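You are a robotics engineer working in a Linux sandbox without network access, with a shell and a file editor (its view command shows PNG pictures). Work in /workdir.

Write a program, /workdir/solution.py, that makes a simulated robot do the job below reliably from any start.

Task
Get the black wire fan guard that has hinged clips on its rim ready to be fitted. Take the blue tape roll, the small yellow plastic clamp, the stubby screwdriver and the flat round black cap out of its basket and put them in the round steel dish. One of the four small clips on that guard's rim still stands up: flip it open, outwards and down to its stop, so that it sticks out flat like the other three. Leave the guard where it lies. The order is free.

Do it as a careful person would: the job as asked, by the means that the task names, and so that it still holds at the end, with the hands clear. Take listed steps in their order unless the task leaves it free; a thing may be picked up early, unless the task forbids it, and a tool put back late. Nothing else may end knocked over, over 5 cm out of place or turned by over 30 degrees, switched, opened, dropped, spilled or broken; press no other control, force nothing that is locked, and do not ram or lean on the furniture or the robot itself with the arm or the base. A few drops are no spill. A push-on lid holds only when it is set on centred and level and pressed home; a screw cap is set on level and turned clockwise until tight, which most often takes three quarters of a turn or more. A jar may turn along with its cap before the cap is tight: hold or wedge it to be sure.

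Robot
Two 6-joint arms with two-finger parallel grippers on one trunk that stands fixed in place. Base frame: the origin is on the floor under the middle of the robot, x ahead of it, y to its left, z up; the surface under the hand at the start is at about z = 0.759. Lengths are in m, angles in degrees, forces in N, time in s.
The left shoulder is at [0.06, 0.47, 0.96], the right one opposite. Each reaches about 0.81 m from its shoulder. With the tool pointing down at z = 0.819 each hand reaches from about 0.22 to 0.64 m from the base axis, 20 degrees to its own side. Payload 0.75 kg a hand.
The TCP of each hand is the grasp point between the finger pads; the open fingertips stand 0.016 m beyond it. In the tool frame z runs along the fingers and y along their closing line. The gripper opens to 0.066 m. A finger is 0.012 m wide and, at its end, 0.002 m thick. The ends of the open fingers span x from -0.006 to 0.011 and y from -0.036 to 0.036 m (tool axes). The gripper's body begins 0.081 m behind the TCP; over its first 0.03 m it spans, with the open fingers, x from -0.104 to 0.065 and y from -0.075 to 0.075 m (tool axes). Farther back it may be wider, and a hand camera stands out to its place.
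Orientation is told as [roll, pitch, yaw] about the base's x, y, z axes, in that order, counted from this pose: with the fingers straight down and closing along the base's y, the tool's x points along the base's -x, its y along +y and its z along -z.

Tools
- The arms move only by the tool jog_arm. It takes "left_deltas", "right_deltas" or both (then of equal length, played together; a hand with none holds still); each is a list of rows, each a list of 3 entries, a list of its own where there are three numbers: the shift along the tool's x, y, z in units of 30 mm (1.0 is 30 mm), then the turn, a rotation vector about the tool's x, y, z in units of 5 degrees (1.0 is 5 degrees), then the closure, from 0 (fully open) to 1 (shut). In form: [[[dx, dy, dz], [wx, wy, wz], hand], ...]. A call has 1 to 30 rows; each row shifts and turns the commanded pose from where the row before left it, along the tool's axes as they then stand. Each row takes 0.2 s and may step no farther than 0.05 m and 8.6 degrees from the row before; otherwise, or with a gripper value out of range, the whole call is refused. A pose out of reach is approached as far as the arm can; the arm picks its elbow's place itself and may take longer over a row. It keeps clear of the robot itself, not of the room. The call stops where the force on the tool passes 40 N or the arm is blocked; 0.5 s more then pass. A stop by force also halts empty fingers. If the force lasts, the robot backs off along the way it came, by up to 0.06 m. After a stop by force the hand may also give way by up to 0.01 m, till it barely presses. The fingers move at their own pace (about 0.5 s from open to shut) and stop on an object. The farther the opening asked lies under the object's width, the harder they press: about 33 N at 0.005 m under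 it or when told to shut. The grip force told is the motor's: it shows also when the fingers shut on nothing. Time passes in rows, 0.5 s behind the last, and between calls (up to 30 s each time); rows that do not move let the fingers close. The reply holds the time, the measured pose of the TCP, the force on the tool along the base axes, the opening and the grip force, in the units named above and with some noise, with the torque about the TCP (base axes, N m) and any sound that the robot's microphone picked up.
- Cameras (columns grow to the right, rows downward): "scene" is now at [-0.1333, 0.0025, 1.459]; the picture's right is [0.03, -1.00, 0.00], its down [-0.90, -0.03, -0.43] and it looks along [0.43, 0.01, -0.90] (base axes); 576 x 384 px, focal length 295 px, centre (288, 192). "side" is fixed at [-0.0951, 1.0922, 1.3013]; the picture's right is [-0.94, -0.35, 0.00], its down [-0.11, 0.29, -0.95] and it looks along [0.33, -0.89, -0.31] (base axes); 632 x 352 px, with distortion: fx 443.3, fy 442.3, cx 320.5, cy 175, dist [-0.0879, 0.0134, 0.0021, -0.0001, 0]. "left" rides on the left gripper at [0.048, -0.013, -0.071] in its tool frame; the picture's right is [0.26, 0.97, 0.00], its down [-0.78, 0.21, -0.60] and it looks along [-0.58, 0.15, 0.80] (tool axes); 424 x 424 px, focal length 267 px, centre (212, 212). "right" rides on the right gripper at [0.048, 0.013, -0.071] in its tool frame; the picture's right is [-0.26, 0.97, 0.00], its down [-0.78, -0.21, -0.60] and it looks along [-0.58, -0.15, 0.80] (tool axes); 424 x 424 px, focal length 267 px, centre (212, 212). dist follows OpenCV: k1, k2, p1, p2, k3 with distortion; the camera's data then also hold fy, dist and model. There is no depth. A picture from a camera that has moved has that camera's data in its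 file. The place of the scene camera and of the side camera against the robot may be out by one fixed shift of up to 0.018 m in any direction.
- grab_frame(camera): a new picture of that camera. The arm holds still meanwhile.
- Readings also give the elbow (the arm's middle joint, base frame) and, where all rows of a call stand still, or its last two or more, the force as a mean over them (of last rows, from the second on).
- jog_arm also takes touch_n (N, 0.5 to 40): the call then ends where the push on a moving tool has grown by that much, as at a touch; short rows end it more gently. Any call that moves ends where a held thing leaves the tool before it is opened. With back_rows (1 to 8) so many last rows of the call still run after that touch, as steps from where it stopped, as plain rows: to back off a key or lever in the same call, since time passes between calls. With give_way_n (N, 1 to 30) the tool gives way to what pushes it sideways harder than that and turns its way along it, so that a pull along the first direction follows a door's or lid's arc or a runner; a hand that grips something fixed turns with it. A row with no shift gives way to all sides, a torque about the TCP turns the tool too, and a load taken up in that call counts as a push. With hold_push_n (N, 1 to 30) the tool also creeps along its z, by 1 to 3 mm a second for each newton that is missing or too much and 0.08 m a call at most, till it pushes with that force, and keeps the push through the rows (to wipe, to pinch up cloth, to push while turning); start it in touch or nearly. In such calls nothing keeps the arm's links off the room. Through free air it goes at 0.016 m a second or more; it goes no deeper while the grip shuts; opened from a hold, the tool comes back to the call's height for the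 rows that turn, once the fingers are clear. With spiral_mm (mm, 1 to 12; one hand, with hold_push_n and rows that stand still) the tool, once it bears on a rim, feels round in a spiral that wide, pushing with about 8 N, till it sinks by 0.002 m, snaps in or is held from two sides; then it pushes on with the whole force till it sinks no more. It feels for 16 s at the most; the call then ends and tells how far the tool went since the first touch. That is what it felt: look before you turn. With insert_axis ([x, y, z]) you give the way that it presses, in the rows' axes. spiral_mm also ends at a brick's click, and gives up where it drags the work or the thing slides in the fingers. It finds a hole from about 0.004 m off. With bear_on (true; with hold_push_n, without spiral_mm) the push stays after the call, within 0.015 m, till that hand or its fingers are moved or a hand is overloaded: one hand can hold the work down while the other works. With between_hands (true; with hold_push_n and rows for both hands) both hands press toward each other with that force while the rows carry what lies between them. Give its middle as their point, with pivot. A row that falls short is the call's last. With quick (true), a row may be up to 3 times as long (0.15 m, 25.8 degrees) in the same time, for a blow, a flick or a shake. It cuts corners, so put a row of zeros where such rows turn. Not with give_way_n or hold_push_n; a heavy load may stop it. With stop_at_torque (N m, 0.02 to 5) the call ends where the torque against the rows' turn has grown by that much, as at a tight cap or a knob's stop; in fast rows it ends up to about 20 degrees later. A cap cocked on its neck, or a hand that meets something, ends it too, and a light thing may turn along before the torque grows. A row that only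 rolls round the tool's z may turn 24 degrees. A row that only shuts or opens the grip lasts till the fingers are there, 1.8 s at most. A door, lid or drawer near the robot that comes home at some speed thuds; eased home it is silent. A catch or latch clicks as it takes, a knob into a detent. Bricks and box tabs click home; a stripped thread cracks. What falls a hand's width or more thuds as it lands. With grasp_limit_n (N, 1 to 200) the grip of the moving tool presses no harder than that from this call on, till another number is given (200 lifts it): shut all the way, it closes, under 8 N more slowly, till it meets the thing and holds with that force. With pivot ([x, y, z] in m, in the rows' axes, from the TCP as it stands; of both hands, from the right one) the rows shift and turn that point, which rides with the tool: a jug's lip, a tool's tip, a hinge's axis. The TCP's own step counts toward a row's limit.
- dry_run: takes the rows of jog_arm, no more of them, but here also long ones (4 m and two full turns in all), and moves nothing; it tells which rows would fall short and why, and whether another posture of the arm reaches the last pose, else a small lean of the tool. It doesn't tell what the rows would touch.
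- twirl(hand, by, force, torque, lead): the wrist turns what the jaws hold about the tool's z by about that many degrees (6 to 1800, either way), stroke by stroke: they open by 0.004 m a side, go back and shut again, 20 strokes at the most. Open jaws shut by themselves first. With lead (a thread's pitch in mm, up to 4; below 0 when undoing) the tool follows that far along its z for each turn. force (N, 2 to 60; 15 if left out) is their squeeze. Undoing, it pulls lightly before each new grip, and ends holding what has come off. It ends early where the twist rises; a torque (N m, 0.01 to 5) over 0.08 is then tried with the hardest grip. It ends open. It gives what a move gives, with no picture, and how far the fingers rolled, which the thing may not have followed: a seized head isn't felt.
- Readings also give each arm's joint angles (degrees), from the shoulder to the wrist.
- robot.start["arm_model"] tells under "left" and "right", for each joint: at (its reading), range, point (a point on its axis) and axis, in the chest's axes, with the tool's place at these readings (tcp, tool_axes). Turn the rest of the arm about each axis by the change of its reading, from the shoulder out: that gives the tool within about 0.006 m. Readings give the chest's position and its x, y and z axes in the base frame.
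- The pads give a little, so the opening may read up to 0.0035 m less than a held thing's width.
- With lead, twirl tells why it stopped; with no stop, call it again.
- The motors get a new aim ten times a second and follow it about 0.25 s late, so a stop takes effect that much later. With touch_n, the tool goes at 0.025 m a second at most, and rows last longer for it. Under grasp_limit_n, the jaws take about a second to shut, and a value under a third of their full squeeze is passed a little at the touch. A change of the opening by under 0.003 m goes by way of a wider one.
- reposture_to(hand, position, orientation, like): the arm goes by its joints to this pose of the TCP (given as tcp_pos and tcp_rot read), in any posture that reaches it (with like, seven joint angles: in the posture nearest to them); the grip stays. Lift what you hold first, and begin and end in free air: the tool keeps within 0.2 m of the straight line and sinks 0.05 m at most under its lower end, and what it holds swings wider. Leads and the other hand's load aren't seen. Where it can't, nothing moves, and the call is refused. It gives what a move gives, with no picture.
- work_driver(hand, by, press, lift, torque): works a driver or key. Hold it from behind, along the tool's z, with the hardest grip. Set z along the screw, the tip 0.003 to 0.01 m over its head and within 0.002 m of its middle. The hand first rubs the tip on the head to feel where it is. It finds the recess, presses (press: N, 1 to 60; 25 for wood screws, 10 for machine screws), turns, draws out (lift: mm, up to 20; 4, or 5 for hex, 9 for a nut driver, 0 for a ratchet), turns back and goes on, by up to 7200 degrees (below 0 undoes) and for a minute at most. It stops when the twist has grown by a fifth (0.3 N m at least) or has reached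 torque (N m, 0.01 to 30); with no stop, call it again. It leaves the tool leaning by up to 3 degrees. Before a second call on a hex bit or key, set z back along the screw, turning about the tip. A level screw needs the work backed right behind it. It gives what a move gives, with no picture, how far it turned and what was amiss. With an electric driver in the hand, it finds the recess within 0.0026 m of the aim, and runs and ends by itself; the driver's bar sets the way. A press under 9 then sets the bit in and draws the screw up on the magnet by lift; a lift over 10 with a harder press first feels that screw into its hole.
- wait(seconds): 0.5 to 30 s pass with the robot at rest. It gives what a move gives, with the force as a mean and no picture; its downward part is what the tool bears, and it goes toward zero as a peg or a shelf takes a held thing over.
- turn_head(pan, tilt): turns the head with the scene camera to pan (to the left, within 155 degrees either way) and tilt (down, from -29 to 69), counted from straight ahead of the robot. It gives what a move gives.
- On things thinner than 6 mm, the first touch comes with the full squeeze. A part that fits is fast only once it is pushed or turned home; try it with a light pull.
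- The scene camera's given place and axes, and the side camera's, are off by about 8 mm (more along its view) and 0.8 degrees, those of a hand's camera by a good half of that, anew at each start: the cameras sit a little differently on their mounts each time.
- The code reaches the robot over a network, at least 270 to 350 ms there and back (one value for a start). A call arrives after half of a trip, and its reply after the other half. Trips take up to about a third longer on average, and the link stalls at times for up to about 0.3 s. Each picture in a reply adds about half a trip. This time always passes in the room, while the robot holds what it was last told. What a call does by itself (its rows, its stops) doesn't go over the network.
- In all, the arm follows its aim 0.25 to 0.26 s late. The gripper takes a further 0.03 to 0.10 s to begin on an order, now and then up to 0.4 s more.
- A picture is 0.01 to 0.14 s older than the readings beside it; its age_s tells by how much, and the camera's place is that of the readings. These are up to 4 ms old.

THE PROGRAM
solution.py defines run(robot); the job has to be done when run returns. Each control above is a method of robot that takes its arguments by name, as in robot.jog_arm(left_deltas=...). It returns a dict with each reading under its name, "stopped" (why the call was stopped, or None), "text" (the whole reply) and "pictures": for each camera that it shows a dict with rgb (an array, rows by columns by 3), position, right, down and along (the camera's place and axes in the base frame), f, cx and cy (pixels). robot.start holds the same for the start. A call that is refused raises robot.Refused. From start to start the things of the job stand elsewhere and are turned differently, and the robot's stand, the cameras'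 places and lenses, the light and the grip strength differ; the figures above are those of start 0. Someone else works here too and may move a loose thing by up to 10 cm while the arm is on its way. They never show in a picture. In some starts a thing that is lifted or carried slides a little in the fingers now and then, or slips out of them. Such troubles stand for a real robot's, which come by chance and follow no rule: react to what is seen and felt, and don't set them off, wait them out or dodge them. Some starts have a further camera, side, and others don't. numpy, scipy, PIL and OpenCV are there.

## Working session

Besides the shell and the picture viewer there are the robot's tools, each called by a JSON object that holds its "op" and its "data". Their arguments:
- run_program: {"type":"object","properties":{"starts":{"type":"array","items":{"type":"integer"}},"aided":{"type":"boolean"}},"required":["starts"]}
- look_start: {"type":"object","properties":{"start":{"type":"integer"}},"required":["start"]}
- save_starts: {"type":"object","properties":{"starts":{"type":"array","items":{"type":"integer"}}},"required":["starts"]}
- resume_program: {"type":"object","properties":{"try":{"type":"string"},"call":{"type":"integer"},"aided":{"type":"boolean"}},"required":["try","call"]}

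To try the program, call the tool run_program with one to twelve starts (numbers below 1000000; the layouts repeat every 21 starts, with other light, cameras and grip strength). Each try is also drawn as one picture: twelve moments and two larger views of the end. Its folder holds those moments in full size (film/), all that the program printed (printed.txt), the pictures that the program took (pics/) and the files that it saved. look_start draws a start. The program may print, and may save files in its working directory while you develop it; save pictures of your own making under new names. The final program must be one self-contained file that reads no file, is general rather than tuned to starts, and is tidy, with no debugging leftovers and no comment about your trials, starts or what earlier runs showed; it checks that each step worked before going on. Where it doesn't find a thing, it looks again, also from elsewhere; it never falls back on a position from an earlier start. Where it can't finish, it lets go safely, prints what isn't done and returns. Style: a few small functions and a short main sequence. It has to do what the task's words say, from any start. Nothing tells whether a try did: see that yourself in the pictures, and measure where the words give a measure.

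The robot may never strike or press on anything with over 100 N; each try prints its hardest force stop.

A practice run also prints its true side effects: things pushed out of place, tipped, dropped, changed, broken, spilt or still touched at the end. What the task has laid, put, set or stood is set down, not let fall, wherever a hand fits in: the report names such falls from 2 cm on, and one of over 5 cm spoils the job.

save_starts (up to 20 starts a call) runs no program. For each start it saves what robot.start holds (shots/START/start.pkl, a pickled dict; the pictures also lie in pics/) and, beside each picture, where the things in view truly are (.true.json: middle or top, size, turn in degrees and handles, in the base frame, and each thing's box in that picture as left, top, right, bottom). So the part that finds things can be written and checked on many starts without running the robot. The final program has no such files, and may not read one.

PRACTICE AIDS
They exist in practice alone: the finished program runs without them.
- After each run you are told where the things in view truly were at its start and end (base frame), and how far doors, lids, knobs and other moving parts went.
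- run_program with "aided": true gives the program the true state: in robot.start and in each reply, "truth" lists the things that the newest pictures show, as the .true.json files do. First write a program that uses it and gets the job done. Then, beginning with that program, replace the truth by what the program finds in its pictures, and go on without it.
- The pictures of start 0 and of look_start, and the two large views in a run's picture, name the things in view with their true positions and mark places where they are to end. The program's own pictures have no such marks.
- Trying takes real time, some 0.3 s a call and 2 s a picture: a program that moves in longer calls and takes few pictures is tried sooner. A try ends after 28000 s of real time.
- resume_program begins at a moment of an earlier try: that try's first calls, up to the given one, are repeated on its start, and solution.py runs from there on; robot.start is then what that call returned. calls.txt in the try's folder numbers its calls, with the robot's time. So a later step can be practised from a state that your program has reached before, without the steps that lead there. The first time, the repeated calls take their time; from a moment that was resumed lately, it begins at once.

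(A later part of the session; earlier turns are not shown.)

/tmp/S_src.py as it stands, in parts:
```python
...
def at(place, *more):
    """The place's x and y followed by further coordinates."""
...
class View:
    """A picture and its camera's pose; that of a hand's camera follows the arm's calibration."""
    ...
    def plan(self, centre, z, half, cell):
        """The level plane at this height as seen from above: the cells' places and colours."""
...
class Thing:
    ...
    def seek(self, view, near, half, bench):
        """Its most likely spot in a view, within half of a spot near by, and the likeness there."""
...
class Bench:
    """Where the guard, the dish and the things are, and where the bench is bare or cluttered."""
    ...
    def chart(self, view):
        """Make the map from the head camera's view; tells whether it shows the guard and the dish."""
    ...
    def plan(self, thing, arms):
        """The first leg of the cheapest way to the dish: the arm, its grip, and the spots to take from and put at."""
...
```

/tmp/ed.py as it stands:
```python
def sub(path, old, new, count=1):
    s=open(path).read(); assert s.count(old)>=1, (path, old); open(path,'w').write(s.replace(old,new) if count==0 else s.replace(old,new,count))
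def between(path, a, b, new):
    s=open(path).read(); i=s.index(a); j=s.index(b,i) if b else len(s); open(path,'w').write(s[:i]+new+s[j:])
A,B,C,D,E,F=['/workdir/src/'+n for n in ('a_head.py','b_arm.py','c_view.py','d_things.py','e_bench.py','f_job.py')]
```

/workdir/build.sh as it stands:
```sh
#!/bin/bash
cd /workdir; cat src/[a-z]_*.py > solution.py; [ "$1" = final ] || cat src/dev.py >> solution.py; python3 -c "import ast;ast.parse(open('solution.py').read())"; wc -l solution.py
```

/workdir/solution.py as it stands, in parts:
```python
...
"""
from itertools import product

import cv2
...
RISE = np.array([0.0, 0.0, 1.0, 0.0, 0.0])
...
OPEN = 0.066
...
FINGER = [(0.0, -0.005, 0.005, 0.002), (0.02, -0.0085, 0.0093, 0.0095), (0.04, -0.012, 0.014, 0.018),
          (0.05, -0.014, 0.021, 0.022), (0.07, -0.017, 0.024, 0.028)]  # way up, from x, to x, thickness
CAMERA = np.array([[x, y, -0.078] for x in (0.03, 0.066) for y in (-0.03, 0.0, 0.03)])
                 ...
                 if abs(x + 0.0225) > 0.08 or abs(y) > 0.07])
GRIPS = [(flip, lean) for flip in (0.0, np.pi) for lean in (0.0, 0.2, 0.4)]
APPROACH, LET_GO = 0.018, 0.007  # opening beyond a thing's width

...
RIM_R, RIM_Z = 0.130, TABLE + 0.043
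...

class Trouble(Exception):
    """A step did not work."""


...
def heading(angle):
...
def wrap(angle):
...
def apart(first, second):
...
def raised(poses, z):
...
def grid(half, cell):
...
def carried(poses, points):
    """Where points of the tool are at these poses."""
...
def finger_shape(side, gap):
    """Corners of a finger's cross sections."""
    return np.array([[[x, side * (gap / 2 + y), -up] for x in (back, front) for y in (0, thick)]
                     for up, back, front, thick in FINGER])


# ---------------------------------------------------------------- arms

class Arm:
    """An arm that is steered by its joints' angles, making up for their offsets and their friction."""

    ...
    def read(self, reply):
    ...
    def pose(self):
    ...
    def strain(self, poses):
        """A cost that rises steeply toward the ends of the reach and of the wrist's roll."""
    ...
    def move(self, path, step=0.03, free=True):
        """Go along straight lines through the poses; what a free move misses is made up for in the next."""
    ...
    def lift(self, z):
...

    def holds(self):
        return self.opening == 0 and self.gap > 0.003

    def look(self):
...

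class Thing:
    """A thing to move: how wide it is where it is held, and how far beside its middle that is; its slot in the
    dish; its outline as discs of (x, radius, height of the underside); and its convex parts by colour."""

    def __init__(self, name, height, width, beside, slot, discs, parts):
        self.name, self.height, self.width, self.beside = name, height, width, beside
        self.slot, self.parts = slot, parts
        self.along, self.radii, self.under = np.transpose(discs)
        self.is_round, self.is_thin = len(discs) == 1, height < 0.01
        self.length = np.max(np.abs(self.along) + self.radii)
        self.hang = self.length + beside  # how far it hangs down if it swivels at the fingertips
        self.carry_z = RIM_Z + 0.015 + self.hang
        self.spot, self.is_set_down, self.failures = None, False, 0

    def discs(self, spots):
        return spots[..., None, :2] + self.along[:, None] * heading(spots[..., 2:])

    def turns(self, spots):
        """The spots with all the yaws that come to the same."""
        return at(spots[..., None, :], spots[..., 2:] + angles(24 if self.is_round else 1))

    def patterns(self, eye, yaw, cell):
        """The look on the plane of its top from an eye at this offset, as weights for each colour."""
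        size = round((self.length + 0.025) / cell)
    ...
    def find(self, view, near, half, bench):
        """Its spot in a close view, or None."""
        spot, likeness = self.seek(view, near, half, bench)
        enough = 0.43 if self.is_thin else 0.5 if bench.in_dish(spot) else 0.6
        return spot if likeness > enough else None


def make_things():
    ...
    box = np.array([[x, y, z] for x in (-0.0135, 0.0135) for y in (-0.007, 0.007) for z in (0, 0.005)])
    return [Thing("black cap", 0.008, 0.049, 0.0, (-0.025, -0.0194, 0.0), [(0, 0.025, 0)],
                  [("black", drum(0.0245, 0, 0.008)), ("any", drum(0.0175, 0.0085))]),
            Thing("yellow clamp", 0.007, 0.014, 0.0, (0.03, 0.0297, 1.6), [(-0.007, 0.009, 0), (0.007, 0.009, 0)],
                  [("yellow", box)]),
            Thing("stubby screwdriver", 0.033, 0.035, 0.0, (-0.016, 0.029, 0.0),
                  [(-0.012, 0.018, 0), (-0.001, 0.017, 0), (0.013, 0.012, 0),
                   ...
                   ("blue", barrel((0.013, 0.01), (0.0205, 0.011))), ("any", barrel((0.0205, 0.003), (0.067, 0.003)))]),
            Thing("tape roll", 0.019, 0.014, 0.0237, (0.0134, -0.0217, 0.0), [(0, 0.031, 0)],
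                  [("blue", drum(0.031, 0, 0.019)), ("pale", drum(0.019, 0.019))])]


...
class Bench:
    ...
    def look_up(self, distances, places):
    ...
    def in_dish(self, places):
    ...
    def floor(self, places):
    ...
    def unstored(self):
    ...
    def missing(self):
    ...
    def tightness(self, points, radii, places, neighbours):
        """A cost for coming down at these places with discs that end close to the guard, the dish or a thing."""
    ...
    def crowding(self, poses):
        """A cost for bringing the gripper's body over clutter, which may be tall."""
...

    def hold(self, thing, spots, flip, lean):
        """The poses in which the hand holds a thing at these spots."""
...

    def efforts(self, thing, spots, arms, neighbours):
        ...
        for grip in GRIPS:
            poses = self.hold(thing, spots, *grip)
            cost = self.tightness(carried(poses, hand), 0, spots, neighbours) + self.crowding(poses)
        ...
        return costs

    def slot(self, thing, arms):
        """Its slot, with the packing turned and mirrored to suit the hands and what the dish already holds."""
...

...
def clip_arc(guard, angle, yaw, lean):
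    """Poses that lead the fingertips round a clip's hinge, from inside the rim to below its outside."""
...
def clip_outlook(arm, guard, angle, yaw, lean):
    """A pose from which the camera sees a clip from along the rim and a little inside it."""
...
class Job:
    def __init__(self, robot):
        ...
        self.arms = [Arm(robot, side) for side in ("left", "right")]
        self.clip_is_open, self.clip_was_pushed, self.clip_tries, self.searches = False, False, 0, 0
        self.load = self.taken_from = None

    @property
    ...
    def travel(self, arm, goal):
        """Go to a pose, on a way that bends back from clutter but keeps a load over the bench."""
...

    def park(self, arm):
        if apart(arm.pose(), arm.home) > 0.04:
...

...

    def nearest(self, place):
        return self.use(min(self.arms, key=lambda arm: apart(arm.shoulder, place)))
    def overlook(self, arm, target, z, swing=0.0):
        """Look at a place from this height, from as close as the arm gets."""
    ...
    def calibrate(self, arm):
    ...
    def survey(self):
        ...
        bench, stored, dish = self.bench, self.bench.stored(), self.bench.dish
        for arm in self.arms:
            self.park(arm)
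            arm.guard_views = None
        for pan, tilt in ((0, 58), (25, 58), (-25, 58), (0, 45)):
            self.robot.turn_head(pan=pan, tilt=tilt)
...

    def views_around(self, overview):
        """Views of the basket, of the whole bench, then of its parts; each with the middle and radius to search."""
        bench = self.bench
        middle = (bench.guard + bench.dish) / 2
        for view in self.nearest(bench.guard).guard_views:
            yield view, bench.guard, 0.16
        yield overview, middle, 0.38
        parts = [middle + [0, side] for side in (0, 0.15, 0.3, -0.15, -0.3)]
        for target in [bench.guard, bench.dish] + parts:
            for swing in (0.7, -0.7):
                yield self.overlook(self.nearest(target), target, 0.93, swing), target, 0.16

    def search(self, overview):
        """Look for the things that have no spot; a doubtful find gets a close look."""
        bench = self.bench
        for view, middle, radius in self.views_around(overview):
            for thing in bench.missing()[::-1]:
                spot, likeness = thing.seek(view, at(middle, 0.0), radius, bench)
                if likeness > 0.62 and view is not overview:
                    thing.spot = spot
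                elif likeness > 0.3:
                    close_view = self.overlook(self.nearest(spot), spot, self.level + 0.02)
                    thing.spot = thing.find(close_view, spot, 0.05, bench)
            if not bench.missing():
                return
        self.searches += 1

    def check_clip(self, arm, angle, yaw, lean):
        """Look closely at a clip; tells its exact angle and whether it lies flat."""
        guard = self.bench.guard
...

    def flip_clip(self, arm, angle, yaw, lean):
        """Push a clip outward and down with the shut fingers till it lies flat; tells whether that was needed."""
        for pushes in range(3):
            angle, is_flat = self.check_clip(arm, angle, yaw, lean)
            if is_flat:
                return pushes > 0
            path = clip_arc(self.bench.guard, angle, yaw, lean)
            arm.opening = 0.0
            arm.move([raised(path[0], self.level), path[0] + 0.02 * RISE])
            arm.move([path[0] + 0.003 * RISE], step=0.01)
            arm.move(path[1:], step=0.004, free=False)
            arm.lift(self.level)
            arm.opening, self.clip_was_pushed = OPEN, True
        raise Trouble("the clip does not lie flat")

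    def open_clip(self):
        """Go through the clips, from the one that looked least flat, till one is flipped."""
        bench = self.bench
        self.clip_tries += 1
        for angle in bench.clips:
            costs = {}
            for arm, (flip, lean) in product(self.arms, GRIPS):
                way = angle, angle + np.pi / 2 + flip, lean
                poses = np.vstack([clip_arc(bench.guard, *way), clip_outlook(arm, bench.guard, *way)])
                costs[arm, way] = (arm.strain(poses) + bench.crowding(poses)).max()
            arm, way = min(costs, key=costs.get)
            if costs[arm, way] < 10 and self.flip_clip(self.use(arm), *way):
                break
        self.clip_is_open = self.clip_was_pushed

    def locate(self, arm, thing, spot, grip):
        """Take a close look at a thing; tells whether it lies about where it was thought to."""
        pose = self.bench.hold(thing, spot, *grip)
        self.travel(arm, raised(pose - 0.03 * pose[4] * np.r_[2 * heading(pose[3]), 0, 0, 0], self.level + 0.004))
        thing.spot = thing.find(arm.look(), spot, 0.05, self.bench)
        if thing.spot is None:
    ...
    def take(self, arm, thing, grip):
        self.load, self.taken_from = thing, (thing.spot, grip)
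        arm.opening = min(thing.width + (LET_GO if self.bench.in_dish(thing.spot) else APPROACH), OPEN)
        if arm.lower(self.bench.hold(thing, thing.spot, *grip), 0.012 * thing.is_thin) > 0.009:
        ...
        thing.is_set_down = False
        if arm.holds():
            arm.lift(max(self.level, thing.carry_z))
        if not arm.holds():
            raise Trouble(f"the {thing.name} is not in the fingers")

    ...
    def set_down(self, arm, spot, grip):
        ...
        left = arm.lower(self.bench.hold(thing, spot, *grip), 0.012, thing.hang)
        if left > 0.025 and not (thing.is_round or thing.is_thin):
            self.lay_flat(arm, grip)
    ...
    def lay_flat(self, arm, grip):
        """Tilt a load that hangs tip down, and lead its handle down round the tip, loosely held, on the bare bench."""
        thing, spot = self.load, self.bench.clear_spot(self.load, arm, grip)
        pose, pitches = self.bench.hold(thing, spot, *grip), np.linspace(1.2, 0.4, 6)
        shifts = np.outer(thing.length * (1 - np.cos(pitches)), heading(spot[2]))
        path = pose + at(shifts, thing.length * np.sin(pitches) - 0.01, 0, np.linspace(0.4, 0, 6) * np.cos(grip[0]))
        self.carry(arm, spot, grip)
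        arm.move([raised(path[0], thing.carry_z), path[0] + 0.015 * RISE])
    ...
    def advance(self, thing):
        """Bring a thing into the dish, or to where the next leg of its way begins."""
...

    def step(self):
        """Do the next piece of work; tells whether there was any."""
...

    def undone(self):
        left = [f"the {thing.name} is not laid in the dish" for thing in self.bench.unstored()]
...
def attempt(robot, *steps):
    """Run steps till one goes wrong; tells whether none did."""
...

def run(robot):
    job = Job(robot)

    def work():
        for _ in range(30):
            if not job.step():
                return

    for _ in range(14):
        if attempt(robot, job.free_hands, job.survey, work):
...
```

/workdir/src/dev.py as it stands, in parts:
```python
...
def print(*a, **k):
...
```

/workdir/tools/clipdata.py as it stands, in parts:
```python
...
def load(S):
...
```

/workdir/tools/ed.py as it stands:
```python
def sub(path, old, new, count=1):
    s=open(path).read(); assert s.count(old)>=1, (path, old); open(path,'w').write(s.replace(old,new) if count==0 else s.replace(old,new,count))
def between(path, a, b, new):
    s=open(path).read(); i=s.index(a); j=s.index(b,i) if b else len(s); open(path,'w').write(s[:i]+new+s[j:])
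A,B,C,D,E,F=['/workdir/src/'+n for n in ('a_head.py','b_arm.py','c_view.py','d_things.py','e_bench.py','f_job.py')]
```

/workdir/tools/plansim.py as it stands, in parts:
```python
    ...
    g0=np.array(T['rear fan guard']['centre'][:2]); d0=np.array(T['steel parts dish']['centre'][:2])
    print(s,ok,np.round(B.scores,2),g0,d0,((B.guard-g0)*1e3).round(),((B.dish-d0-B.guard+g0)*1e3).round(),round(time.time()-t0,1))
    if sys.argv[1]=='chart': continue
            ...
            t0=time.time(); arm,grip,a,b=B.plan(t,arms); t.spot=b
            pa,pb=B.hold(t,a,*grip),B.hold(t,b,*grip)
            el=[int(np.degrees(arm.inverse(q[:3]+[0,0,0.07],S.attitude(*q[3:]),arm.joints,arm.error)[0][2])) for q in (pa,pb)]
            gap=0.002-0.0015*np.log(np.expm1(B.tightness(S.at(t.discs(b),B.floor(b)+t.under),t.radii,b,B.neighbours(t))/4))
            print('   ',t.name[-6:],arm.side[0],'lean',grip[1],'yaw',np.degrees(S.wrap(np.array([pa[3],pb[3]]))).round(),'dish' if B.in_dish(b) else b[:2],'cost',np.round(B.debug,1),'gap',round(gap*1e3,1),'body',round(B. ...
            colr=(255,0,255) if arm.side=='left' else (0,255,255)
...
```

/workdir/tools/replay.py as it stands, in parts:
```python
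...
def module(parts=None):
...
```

View /tmp/a.png

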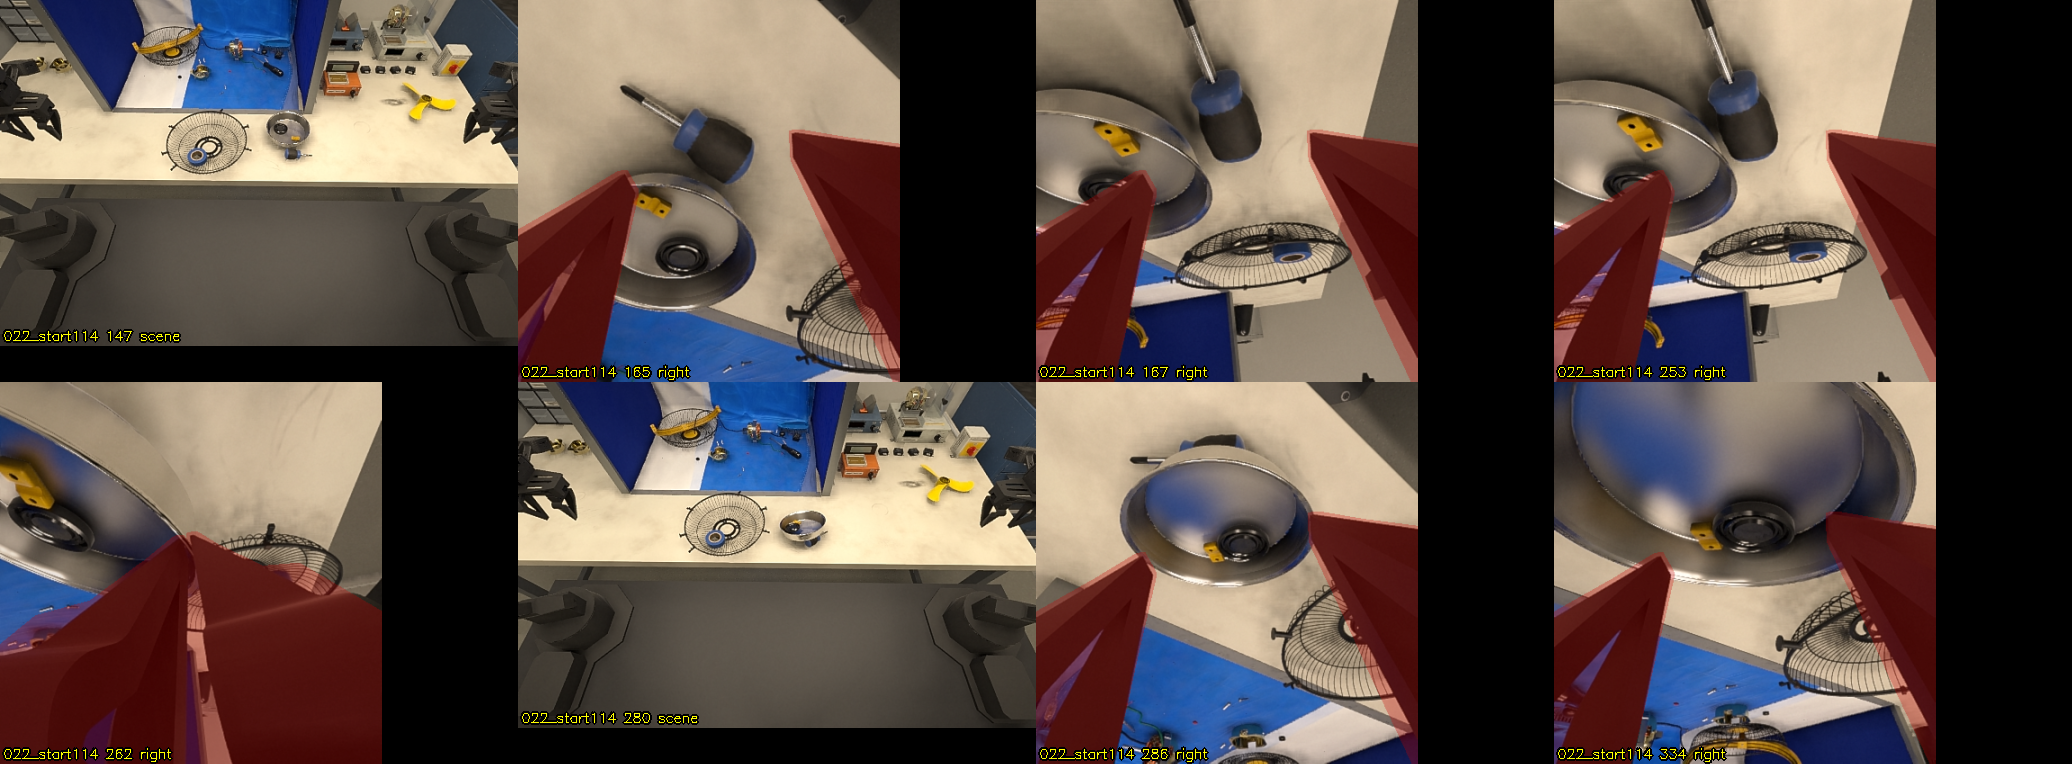

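```bash
cd /workdir && cat tools/replay.py | head -50; cat tools/mkresume.py src/exp5.py; export OMP_NUM_THREADS=1; python3 - <<'E'
import sys; sys.path.insert(0,'/workdir/tools')
from replay import *
import pickle,glob
S=module(); np.set_printoptions(precision=2,suppress=True,linewidth=200)
for run in sorted(glob.glob('runs/02[12]_*')):
    L=pickle.load(open(run+'/log.pkl','rb'))['log']
    e=L[0]; v=S.View(e['pic']['scene']); B=S.Bench(); B.chart(v)
    cap=B.things[0]; spot=np.r_[B.guard+[0.04,-0.05],0]
    p,c=v.plan(spot,S.TABLE+0.012,0.014,0.002)
    g=(v.rgb/v.white).max(2)
    print(run,v.white,'cap',np.percentile(c.max(-1),[25,50,75]),'black',np.percentile(g,[0.2,1,3]),[round(t.seek(v,S.at(B.guard,0.),0.38,B)[1],2) for t in B.things])
E
```

```text
import sys, pickle, numpy as np, cv2, glob, os
import types
def module(parts=None):
    parts = parts or sorted(glob.glob('/workdir/src/[a-z]_*.py'))
    m = types.ModuleType('S'); src=''.join(open(p).read() for p in parts)
    open('/tmp/S_src.py','w').write(src); exec(compile(src,'/tmp/S_src.py','exec'), m.__dict__); return m
class Fake:
    def __init__(s,start): s.start=start
def views(S, run):
    D=pickle.load(open(f'{run}/log.pkl','rb')); arms={k:S.Arm(Fake(D['start']),k) for k in ('left','right')}
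    for e in D['log']:
        cam=list(e['pic'])[0]
        if cam in arms:
            a=S.Arm(Fake(D['start']),cam); x=e['extra'][cam]; a.error,a.lens,a.joints,a.gap=x['error'],x['lens'],x['joints'],x['gap']
            yield e,cam,S.View(e['pic'][cam],a)
        else: yield e,cam,S.View(e['pic'][cam])
def sheet(ims,cols,out,labels=None,sc=1):
    ims=[np.ascontiguousarray(np.nan_to_num(i,nan=128).clip(0,255).astype(np.uint8)) for i in ims]
    ims=[np.ascontiguousarray((i if i.ndim==3 else np.dstack([i]*3))[...,::-1]) for i in ims]
    if sc!=1: ims=[cv2.resize(i,None,fx=sc,fy=sc,interpolation=cv2.INTER_AREA if sc<1 else cv2.INTER_CUBIC) for i in ims]
    if labels:
        for i,l in zip(ims,labels): cv2.putText(i,str(l),(3,i.shape[0]-6),0,0.45,(0,0,0),3); cv2.putText(i,str(l),(3,i.shape[0]-6),0,0.45,(0,255,255),1)
    H=max(i.shape[0] for i in ims);W=max(i.shape[1] for i in ims)
    ims=[cv2.copyMakeBorder(i,0,H-i.shape[0],0,W-i.shape[1],0) for i in ims]
    while len(ims)%cols: ims.append(np.zeros_like(ims[0]))
    cv2.imwrite(out,np.vstack([np.hstack(ims[i:i+cols]) for i in range(0,len(ims),cols)]))
"""mkresume.py run n side flip lean : solution.py that restores the job's state at picture n and runs src/exp5.py"""
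import sys,pickle,base64,zlib,glob,numpy as np
run,n,side,flip,lean=sys.argv[1],int(sys.argv[2]),sys.argv[3],float(sys.argv[4]),float(sys.argv[5])
D=pickle.load(open(f'/workdir/runs/{run}/log.pkl','rb'))
e=[e for e in D['log'] if e['n']==n][0]; scene=[x for x in D['log'] if x['n']<n and 'scene' in x['pic']][-1]['pic']['scene']
def plain(x):
    if isinstance(x,dict): return {k:plain(v) for k,v in x.items()}
    if isinstance(x,np.ndarray): return ('np',x.tobytes(),str(x.dtype),x.shape)
    return x
st=dict(start={k:v for k,v in D['start'].items() if k not in('pictures','truth')},scene=scene,extra=e['extra'],dish=e['dish'],spots=e['spots'],side=side,grip=(flip*np.pi,lean))
src=''.join(open(p).read() for p in sorted(glob.glob('/workdir/src/[a-z]_*.py')))+open('/workdir/src/dev.py').read()
src+=f"\nimport base64,zlib\nSTATE=_pk.loads(zlib.decompress(base64.b64decode({base64.b64encode(zlib.compress(pickle.dumps(plain(st))))!r})))\n"+open('/workdir/src/exp5.py').read()
open('/workdir/solution.py','w').write(src)
def _un(x):
    if isinstance(x, dict): return {k: _un(v) for k, v in x.items()}
    if isinstance(x, tuple) and len(x) == 4 and x[0] == 'np': return np.frombuffer(x[1], x[2]).reshape(x[3]).copy()
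    return x
def _run(robot):
    st = _un(STATE); robot.start = st['start']; robot.last = st['start']
    job = Job(robot); bench = job.bench
    bench.chart(View(st['scene'])); bench.dish = st['dish']; job.clip_is_open = job.clip_was_pushed = True
    for t in bench.things:
        t.spot = st['spots'][t.name]; t.is_set_down = bool(t.spot is not None and bench.in_dish(t.spot))
    r = robot.wait(seconds=0.5)
    for a in job.arms:
        a.read(r); a.error, a.lens = st['extra'][a.side]['error'], st['extra'][a.side]['lens']; a.command = a.joints - LAG[0]
    arm = job.arms[st['side'] == 'right']; arm.opening = 0.0; job.load = bench.things[2]
    arm.move([raised(arm.pose(), job.load.carry_z + 0.01)]); arm.move([raised(arm.pose(), job.load.carry_z)])
    _let = job.let_go
    def let_go(a): a.look(); say('TRUTH', tr('stubby screwdriver')); _let(a)
    job.let_go = let_go
    job.lay_flat(arm, st['grip'])
    arm.look(); say('TRUTH', tr('stubby screwdriver'))
runs/021_start100 [209.14 198.43 180.63] cap [0.22 0.27 0.29] black [0.07 0.11 0.14] [np.float64(0.43), np.float64(0.58), np.float64(0.67), np.float64(0.7)]
runs/021_start101 [250.86 249.53 240.53] cap [0.25 0.29 0.31] black [0.09 0.13 0.16] [np.float64(0.35), np.float64(0.63), np.float64(0.7), np.float64(0.71)]
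runs/021_start102 [223.47 196.94 172.81] cap [0.24 0.26 0.28] black [0.06 0.11 0.15] [np.float64(0.49), np.float64(0.69), np.float64(0.72), np.float64(0.72)]
runs/021_start103 [229.5  215.91 195.97] cap [0.2  0.24 0.29] black [0.04 0.1  0.14] [np.float64(0.52), np.float64(0.65), np.float64(0.7), np.float64(0.69)]
runs/021_start104 [204.18 192.02 169.77] cap [0.25 0.28 0.3 ] black [0.06 0.1  0.13] [np.float64(0.47), np.float64(0.67), np.float64(0.72), np.float64(0.71)]
runs/021_start105 [237.76 220.7  198.81] cap [0.24 0.28 0.3 ] black [0.07 0.11 0.15] [np.float64(0.42), np.float64(0.67), np.float64(0.73), np.float64(0.71)]
runs/021_start106 [233.9  219.93 194.92] cap [0.24 0.28 0.3 ] black [0.05 0.1  0.13] [np.float64(0.51), np.float64(0.74), np.float64(0.74), np.float64(0.75)]
runs/021_start107 [249.79 244.32 229.49] cap [0.23 0.28 0.31] black [0.02 0.1  0.16] [np.float64(0.55), np.float64(0.64), np.float64(0.67), np.float64(0.7)]
runs/021_start108 [238.11 242.75 228.96] cap [0.26 0.29 0.31] black [0.08 0.12 0.16] [np.float64(0.3), np.float64(0.57), np.float64(0.65), np.float64(0.69)]
runs/021_start109 [242.07 240.95 218.85] cap [0.23 0.29 0.33] black [0.   0.08 0.13] [np.float64(0.58), np.float64(0.74), np.float64(0.77), np.float64(0.78)]
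runs/021_start110 [254.04 253.78 246.03] cap [0.24 0.3  0.32] black [0.1  0.14 0.17] [np.float64(0.39), np.float64(0.58), np.float64(0.64), np.float64(0.67)]
runs/021_start111 [248.23 245.58 219.9 ] cap [0.24 0.3  0.32] black [0.08 0.11 0.15] [np.float64(0.5), np.float64(0.73), np.float64(0.71), np.float64(0.7)]
runs/022_start112 [207.05 201.3  183.65] cap [0.25 0.29 0.31] black [0.08 0.11 0.14] [np.float64(0.39), np.float64(0.68), np.float64(0.71), np.float64(0.71)]
runs/022_start113 [223.14 213.08 189.93] cap [0.24 0.28 0.32] black [0.06 0.11 0.15] [np.float64(0.5), np.float64(0.62), np.float64(0.69), np.float64(0.71)]
runs/022_start114 [245.18 226.16 187.73] cap [0.22 0.27 0.3 ] black [0.05 0.1  0.13] [np.float64(0.54), np.float64(0.75), np.float64(0.76), np.float64(0.74)]
runs/022_start115 [213.79 203.8  186.33] cap [0.22 0.25 0.28] black [0.05 0.1  0.14] [np.float64(0.5), np.float64(0.61), np.float64(0.7), np.float64(0.74)]
runs/022_start116 [206.01 196.43 176.54] cap [0.22 0.27 0.3 ] black [0.   0.06 0.12] [np.float64(0.59), np.float64(0.73), np.float64(0.75), np.float64(0.76)]
runs/022_start117 [207.56 195.9  173.08] cap [0.22 0.27 0.29] black [0.07 0.11 0.14] [np.float64(0.52), np.float64(0.71), np.float64(0.74), np.float64(0.74)]
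runs/022_start118 [188.24 185.78 167.97] cap [0.2  0.26 0.31] black [0.03 0.09 0.13] [np.float64(0.59), np.float64(0.7), np.float64(0.75), np.float64(0.75)]
runs/022_start119 [204.74 194.41 175.85] cap [0.21 0.27 0.3 ] black [0.03 0.09 0.13] [np.float64(0.51), np.float64(0.74), np.float64(0.75), np.float64(0.76)]
runs/022_start120 [213.35 196.59 173.45] cap [0.2  0.26 0.29] black [0.01 0.08 0.12] [np.float64(0.58), np.float64(0.76), np.float64(0.75), np.float64(0.75)]
runs/022_start121 [208.91 206.51 193.57] cap [0.24 0.28 0.31] black [0.06 0.11 0.14] [np.float64(0.38), np.float64(0.62), np.float64(0.69), np.float64(0.73)]
runs/022_start122 [240.54 238.49 230.24] cap [0.24 0.27 0.29] black [0.09 0.13 0.16] [np.float64(0.33), np.float64(0.43), np.float64(0.63), np.float64(0.69)]
runs/022_start123 [216.65 214.75 199.7 ] cap [0.25 0.28 0.3 ] black [0.07 0.12 0.15] [np.float64(0.39), np.float64(0.61), np.float64(0.68), np.float64(0.73)]
```

```bash
cd /workdir && cp -r src old/src_022 && python3 - <<'E'
exec(open('/workdir/tools/ed.py').read())
sub(A,"from itertools import product\n","from collections import namedtuple\nfrom itertools import product\n")
sub(A,"GRIPS = [(flip, lean) for flip in (0.0, np.pi) for lean in (0.0, 0.2, 0.4)]\n","STANCES = list(product((0.0, np.pi), (0.0, 0.2, 0.4)))  # the hand's turn and lean\n")
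sub(A,'''class Trouble(Exception):''','''# A way to hold a thing: its width there, the place and the hand's turn in the thing's own axes, the lean, a cost.
Grip = namedtuple("Grip", "width along beside turn lean cost")


class Trouble(Exception):''')
sub(B,'''    def holds(self):
        return self.opening == 0 and self.gap > 0.003
''','''    def holds(self, width=0.004):
        return self.opening == 0 and self.gap > 0.4 * width
''')
between(D,'class Thing:','    def discs(self','''class Thing:
    """A thing to move: its holds as (width, along, beside, turn), the best one first; its slot in the dish; its
    outline as discs of (x, radius, height of the underside); and its convex parts by colour."""

    def __init__(self, name, height, holds, slot, discs, parts):
        self.name, self.height, self.slot, self.parts = name, height, slot, parts
        self.grips = [Grip(width, along, beside, yaw + flip, lean, 6 * rank)
                      for rank, (width, along, beside, yaw) in enumerate(holds) for flip, lean in STANCES]
        self.along, self.radii, self.under = np.transpose(discs)
        self.is_round, self.is_thin = len(discs) == 1, height < 0.01
        self.length = np.max(np.abs(self.along) + self.radii)
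        self.hang = self.length + self.grips[0].beside  # how far it hangs down if it swivels at the fingertips
        self.carry_z = RIM_Z + 0.015 + self.hang
        self.spot, self.is_set_down, self.failures = None, False, 0

''')
sub(D,'''Thing("black cap", 0.008, 0.049, 0.0, (-0.025''','''Thing("black cap", 0.008, [(0.049, 0, 0, 0)], (-0.025''')
sub(D,'''Thing("yellow clamp", 0.007, 0.014, 0.0, (0.03, 0.0297, 1.6), [(-0.007, 0.009, 0), (0.007, 0.009, 0)],
                  [("yellow", box)]),''','''Thing("yellow clamp", 0.007, [(0.014, 0, 0, 0), (0.027, 0, 0, np.pi / 2)], (0.03, 0.0297, 1.6),
                  [(-0.007, 0.009, 0), (0.007, 0.009, 0)], [("yellow", box)]),''')
sub(D,'''0.033, 0.035, 0.0, (-0.016''','''0.033, [(0.035, 0, 0, 0), (0.006, 0.04, 0, 0)], (-0.016''')
sub(D,'''0.019, 0.014, 0.0237, (0.0134''','''0.019, [(0.014, 0, 0.0237, 0)], (0.0134''')
sub(D,"        enough = 0.43","        enough = 0.43")
between(E,'    def hold(self','    def slot(self','''    def hold(self, thing, spots, grip):
        """The poses in which the hand holds a thing at these spots."""
        place = spots[..., :2] + grip.along * heading(spots[..., 2]) + grip.beside * heading(spots[..., 2] + np.pi / 2)
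        z = self.floor(place) + 0.005 * np.sin(grip.lean) + 0.004 * (not thing.is_thin)
        return at(place, z, spots[..., 2] + grip.turn, grip.lean)

    def efforts(self, thing, spots, arms, neighbours):
        """For each arm and grip, what it costs to hold a thing at these spots."""
        costs = {}
        for grip in thing.grips:
            poses = self.hold(thing, spots, grip)
            hands = hand_shape(grip.width + LET_GO), hand_shape(grip.width + APPROACH)
            hand = carried(poses, np.where(self.in_dish(spots)[..., None, None], *hands))
            cost = grip.cost + self.tightness(hand, 0, spots, neighbours) + self.crowding(poses)
            costs.update({(arm, grip): cost + arm.strain(raised(poses, thing.carry_z)) for arm in arms})
        return costs

''')
sub(A,'''                     for up, back, front, thick in FINGER])
''','''                     for up, back, front, thick in FINGER])


def hand_shape(gap):
    """Points of the hand that come down beside a thing."""
    return np.vstack([*finger_shape(1, gap)[:3], *finger_shape(-1, gap)[:3], CAMERA])
''')
s=open(F).read().replace(", *grip)",", grip)"); open(F,'w').write(s)
sub(F,'''        self.clip_is_open, self.clip_was_pushed, self.clip_tries, self.searches = False, False, 0, 0
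        self.load = self.taken_from = None
''','''        self.clip_is_open, self.clip_failures, self.searches = False, 0, 0
        self.pushed_clip = self.load = self.taken_from = None
''')
between(F,'    def views_around(self','    def check_clip(self','''    def views_around(self, overview):
        """Views of the basket, of the whole bench, then of its parts; each with the middle and radius to search."""
        bench = self.bench
        middle = (bench.guard + bench.dish) / 2
        for view in self.nearest(bench.guard).guard_views:
            yield view, bench.guard, 0.16
        yield overview, middle, 0.38
        parts = [part for part in middle + grid(0.28, 0.14).reshape(-1, 2) if bench.look_up(bench.worktop, part)]
        for target in [bench.guard, bench.dish] + sorted(parts, key=lambda part: apart(part, middle))[:12]:
            for swing in (0.7, -0.7):
                yield self.overlook(self.nearest(target), target, 0.93, swing), target, 0.16

    def search(self, overview):
        """Look for the things that have no spot; a doubtful find gets a close look."""
        bench = self.bench
        for view, middle, radius in self.views_around(overview):
            sure, hint = (1.0, 0.0) if view is overview else (0.62, 0.3)
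            for thing in bench.missing()[::-1]:
                spot, likeness = thing.seek(view, at(middle, 0.0), radius, bench)
                if likeness > sure:
                    thing.spot = spot
                elif likeness > hint:
                    close_view = self.overlook(self.nearest(spot), spot, self.level + 0.02)
                    thing.spot = thing.find(close_view, spot, 0.05, bench)
            if not bench.missing():
                return
        self.searches += 1

''')
between(F,'    def flip_clip(self','    def locate(self','''    def flip_clip(self, arm, angle, yaw, lean):
        """Push a clip outward and down with the shut fingers, unless it is seen to lie flat."""
        for _ in range(3):
            angle, is_flat = self.check_clip(arm, angle, yaw, lean)
            if is_flat:
                return
            path = clip_arc(self.bench.guard, angle, yaw, lean)
            arm.opening = 0.0
            arm.move([raised(path[0], self.level), path[0] + 0.02 * RISE])
            arm.move([path[0] + 0.003 * RISE], step=0.01)
            arm.move(path[1:], step=0.004, free=False)
            arm.lift(self.level)
            arm.opening, self.pushed_clip = OPEN, angle
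        raise Trouble("the clip does not lie flat")

    def open_clip(self):
        """Go through the clips, from the one that looked least flat, till one is flipped; later, see to that one."""
        bench, clips, self.clip_is_open = self.bench, self.bench.clips, False
        if self.pushed_clip is not None:
            clips = [min(clips, key=lambda angle: abs(wrap(angle - self.pushed_clip)))]
        self.clip_failures += 1
        for angle in clips:
            costs = {}
            for arm, (flip, lean) in product(self.arms, STANCES):
                way = angle, angle + np.pi / 2 + flip, lean
                poses = np.vstack([clip_arc(bench.guard, *way), clip_outlook(arm, bench.guard, *way)])
                costs[arm, way] = (arm.strain(poses) + bench.crowding(poses)).max()
            arm, way = min(costs, key=costs.get)
            if costs[arm, way] < 10:
                self.flip_clip(self.use(arm), *way)
                if self.pushed_clip is not None:
                    self.clip_is_open = True
                    return

''')
sub(F,"min(thing.width + (","min(grip.width + (")
sub(F,'''        if arm.holds():
            arm.lift(max(self.level, thing.carry_z))
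        if not arm.holds():
''','''        if arm.holds(grip.width):
            arm.lift(max(self.level, thing.carry_z))
        if not arm.holds(grip.width):
''')
sub(F,"        if left > 0.025 and not (thing.is_round or thing.is_thin):","        if left > 0.025 and arm.holds(grip.width) and not (thing.is_round or thing.is_thin):")
sub(F,'''        """Tilt a load that hangs tip down, and lead its handle down round the tip, loosely held, on the bare bench."""
''','''        """Tilt a load that hangs down, and lead it down round its lower end, loosely held, on the bare bench."""
''')
sub(F,'''        shifts = np.outer(thing.length * (1 - np.cos(pitches)), heading(spot[2]))
        path = pose + at(shifts, thing.length * np.sin(pitches) - 0.01, 0, np.linspace(0.4, 0, 6) * np.cos(grip[0]))
''','''        end = spot[2] + np.pi * (grip.along > 0)
        shifts = np.outer(thing.length * (1 - np.cos(pitches)), heading(end))
        leans = np.linspace(0.4, 0, 6) * np.cos(pose[3] - end)
        path = pose + at(shifts, thing.length * np.sin(pitches) - 0.01, 0, leans)
''')
between(F,'    def step(self','    def undone(self','''    def move_things(self):
        bench = self.bench
        for _ in range(30):
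            waiting = [thing for thing in bench.unstored() if thing.spot is not None and thing.failures < 8]
            if not waiting:
                break
            self.advance(waiting[0])
        if bench.missing() and self.searches < 3:
            raise Trouble(f"the {bench.missing()[0].name} is not to be seen")

''')
sub(F,'''        for arm in self.arms:
            self.park(arm)
            arm.guard_views = None
''','''        self.park()
        for arm in self.arms:
            arm.guard_views = None
''')
between(F,'    def park(self','    def nearest(self','''    def park(self, but=None):
        for arm in self.arms:
            if arm is not but and apart(arm.pose(), arm.home) > 0.04:
                if self.bench.guard is None:
                    arm.move([arm.home])
                else:
                    self.travel(arm, arm.home)

    def use(self, arm):
        """Get the other arm out of the way and have this one calibrated."""
        self.park(but=arm)
        if arm.guard_views is None:
            self.calibrate(arm)
        return arm

''')
s=open(F).read(); s=s[:s.index('def run(robot)')]+'''def run(robot):
    job = Job(robot)
    for _ in range(14):
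        clip_first = [job.open_clip] * (job.clip_failures < 3 and not job.clip_is_open)
        if attempt(robot, job.free_hands, job.survey, *clip_first, job.move_things, job.open_clip):
            break
    attempt(robot, job.free_hands, job.park)
    print("Not done: " + "; ".join(job.undone()) if job.undone() else "Done.")
'''
open(F,'w').write(s)
E
grep -n "grip\[" src/[a-f]_*.py; ./build.sh final;  awk 'length>120{print FILENAME": "FNR": "length": "$0}' solution.py; python3 -m pyflakes solution.py
```

```text
1061 solution.py
python3.13: No module named pyflakes
```

```bash
cd /workdir && sed -i 's/clip_failures/clip_tries/g' src/f_job.py && ./build.sh && cat >> solution.py <<'E'

_mk = make_things
def make_things():
    things = _mk()
    for t in things: t.grips = [g._replace(cost=10 - g.cost * 10 / 6) if len(t.grips) > 6 else g for g in t.grips]
    return things
E
export OMP_NUM_THREADS=1; sed -i "s/,np.round(B.scores,2)//; s/,'cost',np.round(B.debug,1)//; s/B.hold(t,a,\*grip),B.hold(t,b,\*grip)/B.hold(t,a,grip),B.hold(t,b,grip)/; s/'lean',grip\[1\]/'lean',grip.lean,'alt',grip.cost/; s/t\.width/grip.width/g" tools/plansim.py; python3 tools/plansim.py plan 2 9 | cut -c1-150
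```

```text
1128 solution.py
2 True [0.41 0.18] [ 0.461 -0.11 ] [ 2. 10.] [9. 0.] 0.7
    ck cap l lean 0.0 alt 0 yaw [-90. -90.] [ 0.342 -0.005] gap 18.2 body 0.165 elbow [70, 51] 0.3
    ck cap r lean 0.4 alt 0 yaw [60.  0.] dish gap 7.4 body 0.025 elbow [92, 80] 0.3
     clamp l lean 0.0 alt 0 yaw [ -45. -107.] [0.342 0.007] gap 15.5 body 0.15 elbow [89, 57] 0.8
     clamp r lean 0.0 alt 0 yaw [ 73. 103.] dish gap 6.7 body 0.055 elbow [58, 58] 0.8
    driver l lean 0.2 alt 0 yaw [  0. -90.] [ 0.342 -0.018] gap 25.7 body 0.165 elbow [102, 63] 0.5
    driver r lean 0.4 alt 0 yaw [90.  0.] dish gap 5.7 body 0.035 elbow [91, 70] 0.5
    e roll l lean 0.0 alt 0 yaw [ -45. -135.] [ 0.354 -0.018] gap 20.3 body 0.145 elbow [106, 55] 0.3
    e roll r lean 0.0 alt 0 yaw [60. 75.] dish gap 7.5 body 0.047 elbow [65, 72] 0.3
9 True [0.41 0.18] [ 0.471 -0.093] [-6.  0.] [ 3. -5.] 0.5
    ck cap l lean 0.0 alt 0 yaw [-90. -90.] [ 0.336 -0.009] gap 11.9 body 0.155 elbow [70, 53] 0.3
    ck cap r lean 0.4 alt 0 yaw [60.  0.] dish gap 9.1 body 0.02 elbow [91, 67] 0.3
     clamp l lean 0.0 alt 0 yaw [ -45. -107.] [ 0.336 -0.009] gap 20.9 body 0.145 elbow [89, 54] 0.9
     clamp r lean 0.0 alt 0 yaw [73. 88.] dish gap 7.4 body 0.05 elbow [61, 70] 1.0
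    driver l lean 0.0 alt 0 yaw [  0. -90.] [ 0.323 -0.009] gap 12.4 body 0.165 elbow [92, 56] 0.6
    driver r lean 0.0 alt 0 yaw [90. 90.] dish gap 5.7 body 0.05 elbow [63, 57] 0.6
    e roll l lean 0.0 alt 0 yaw [ -45. -135.] [ 0.348 -0.022] gap 14.0 body 0.136 elbow [106, 57] 0.3
    e roll r lean 0.4 alt 0 yaw [60. 90.] dish gap 7.5 body 0.025 elbow [92, 78] 0.3
```

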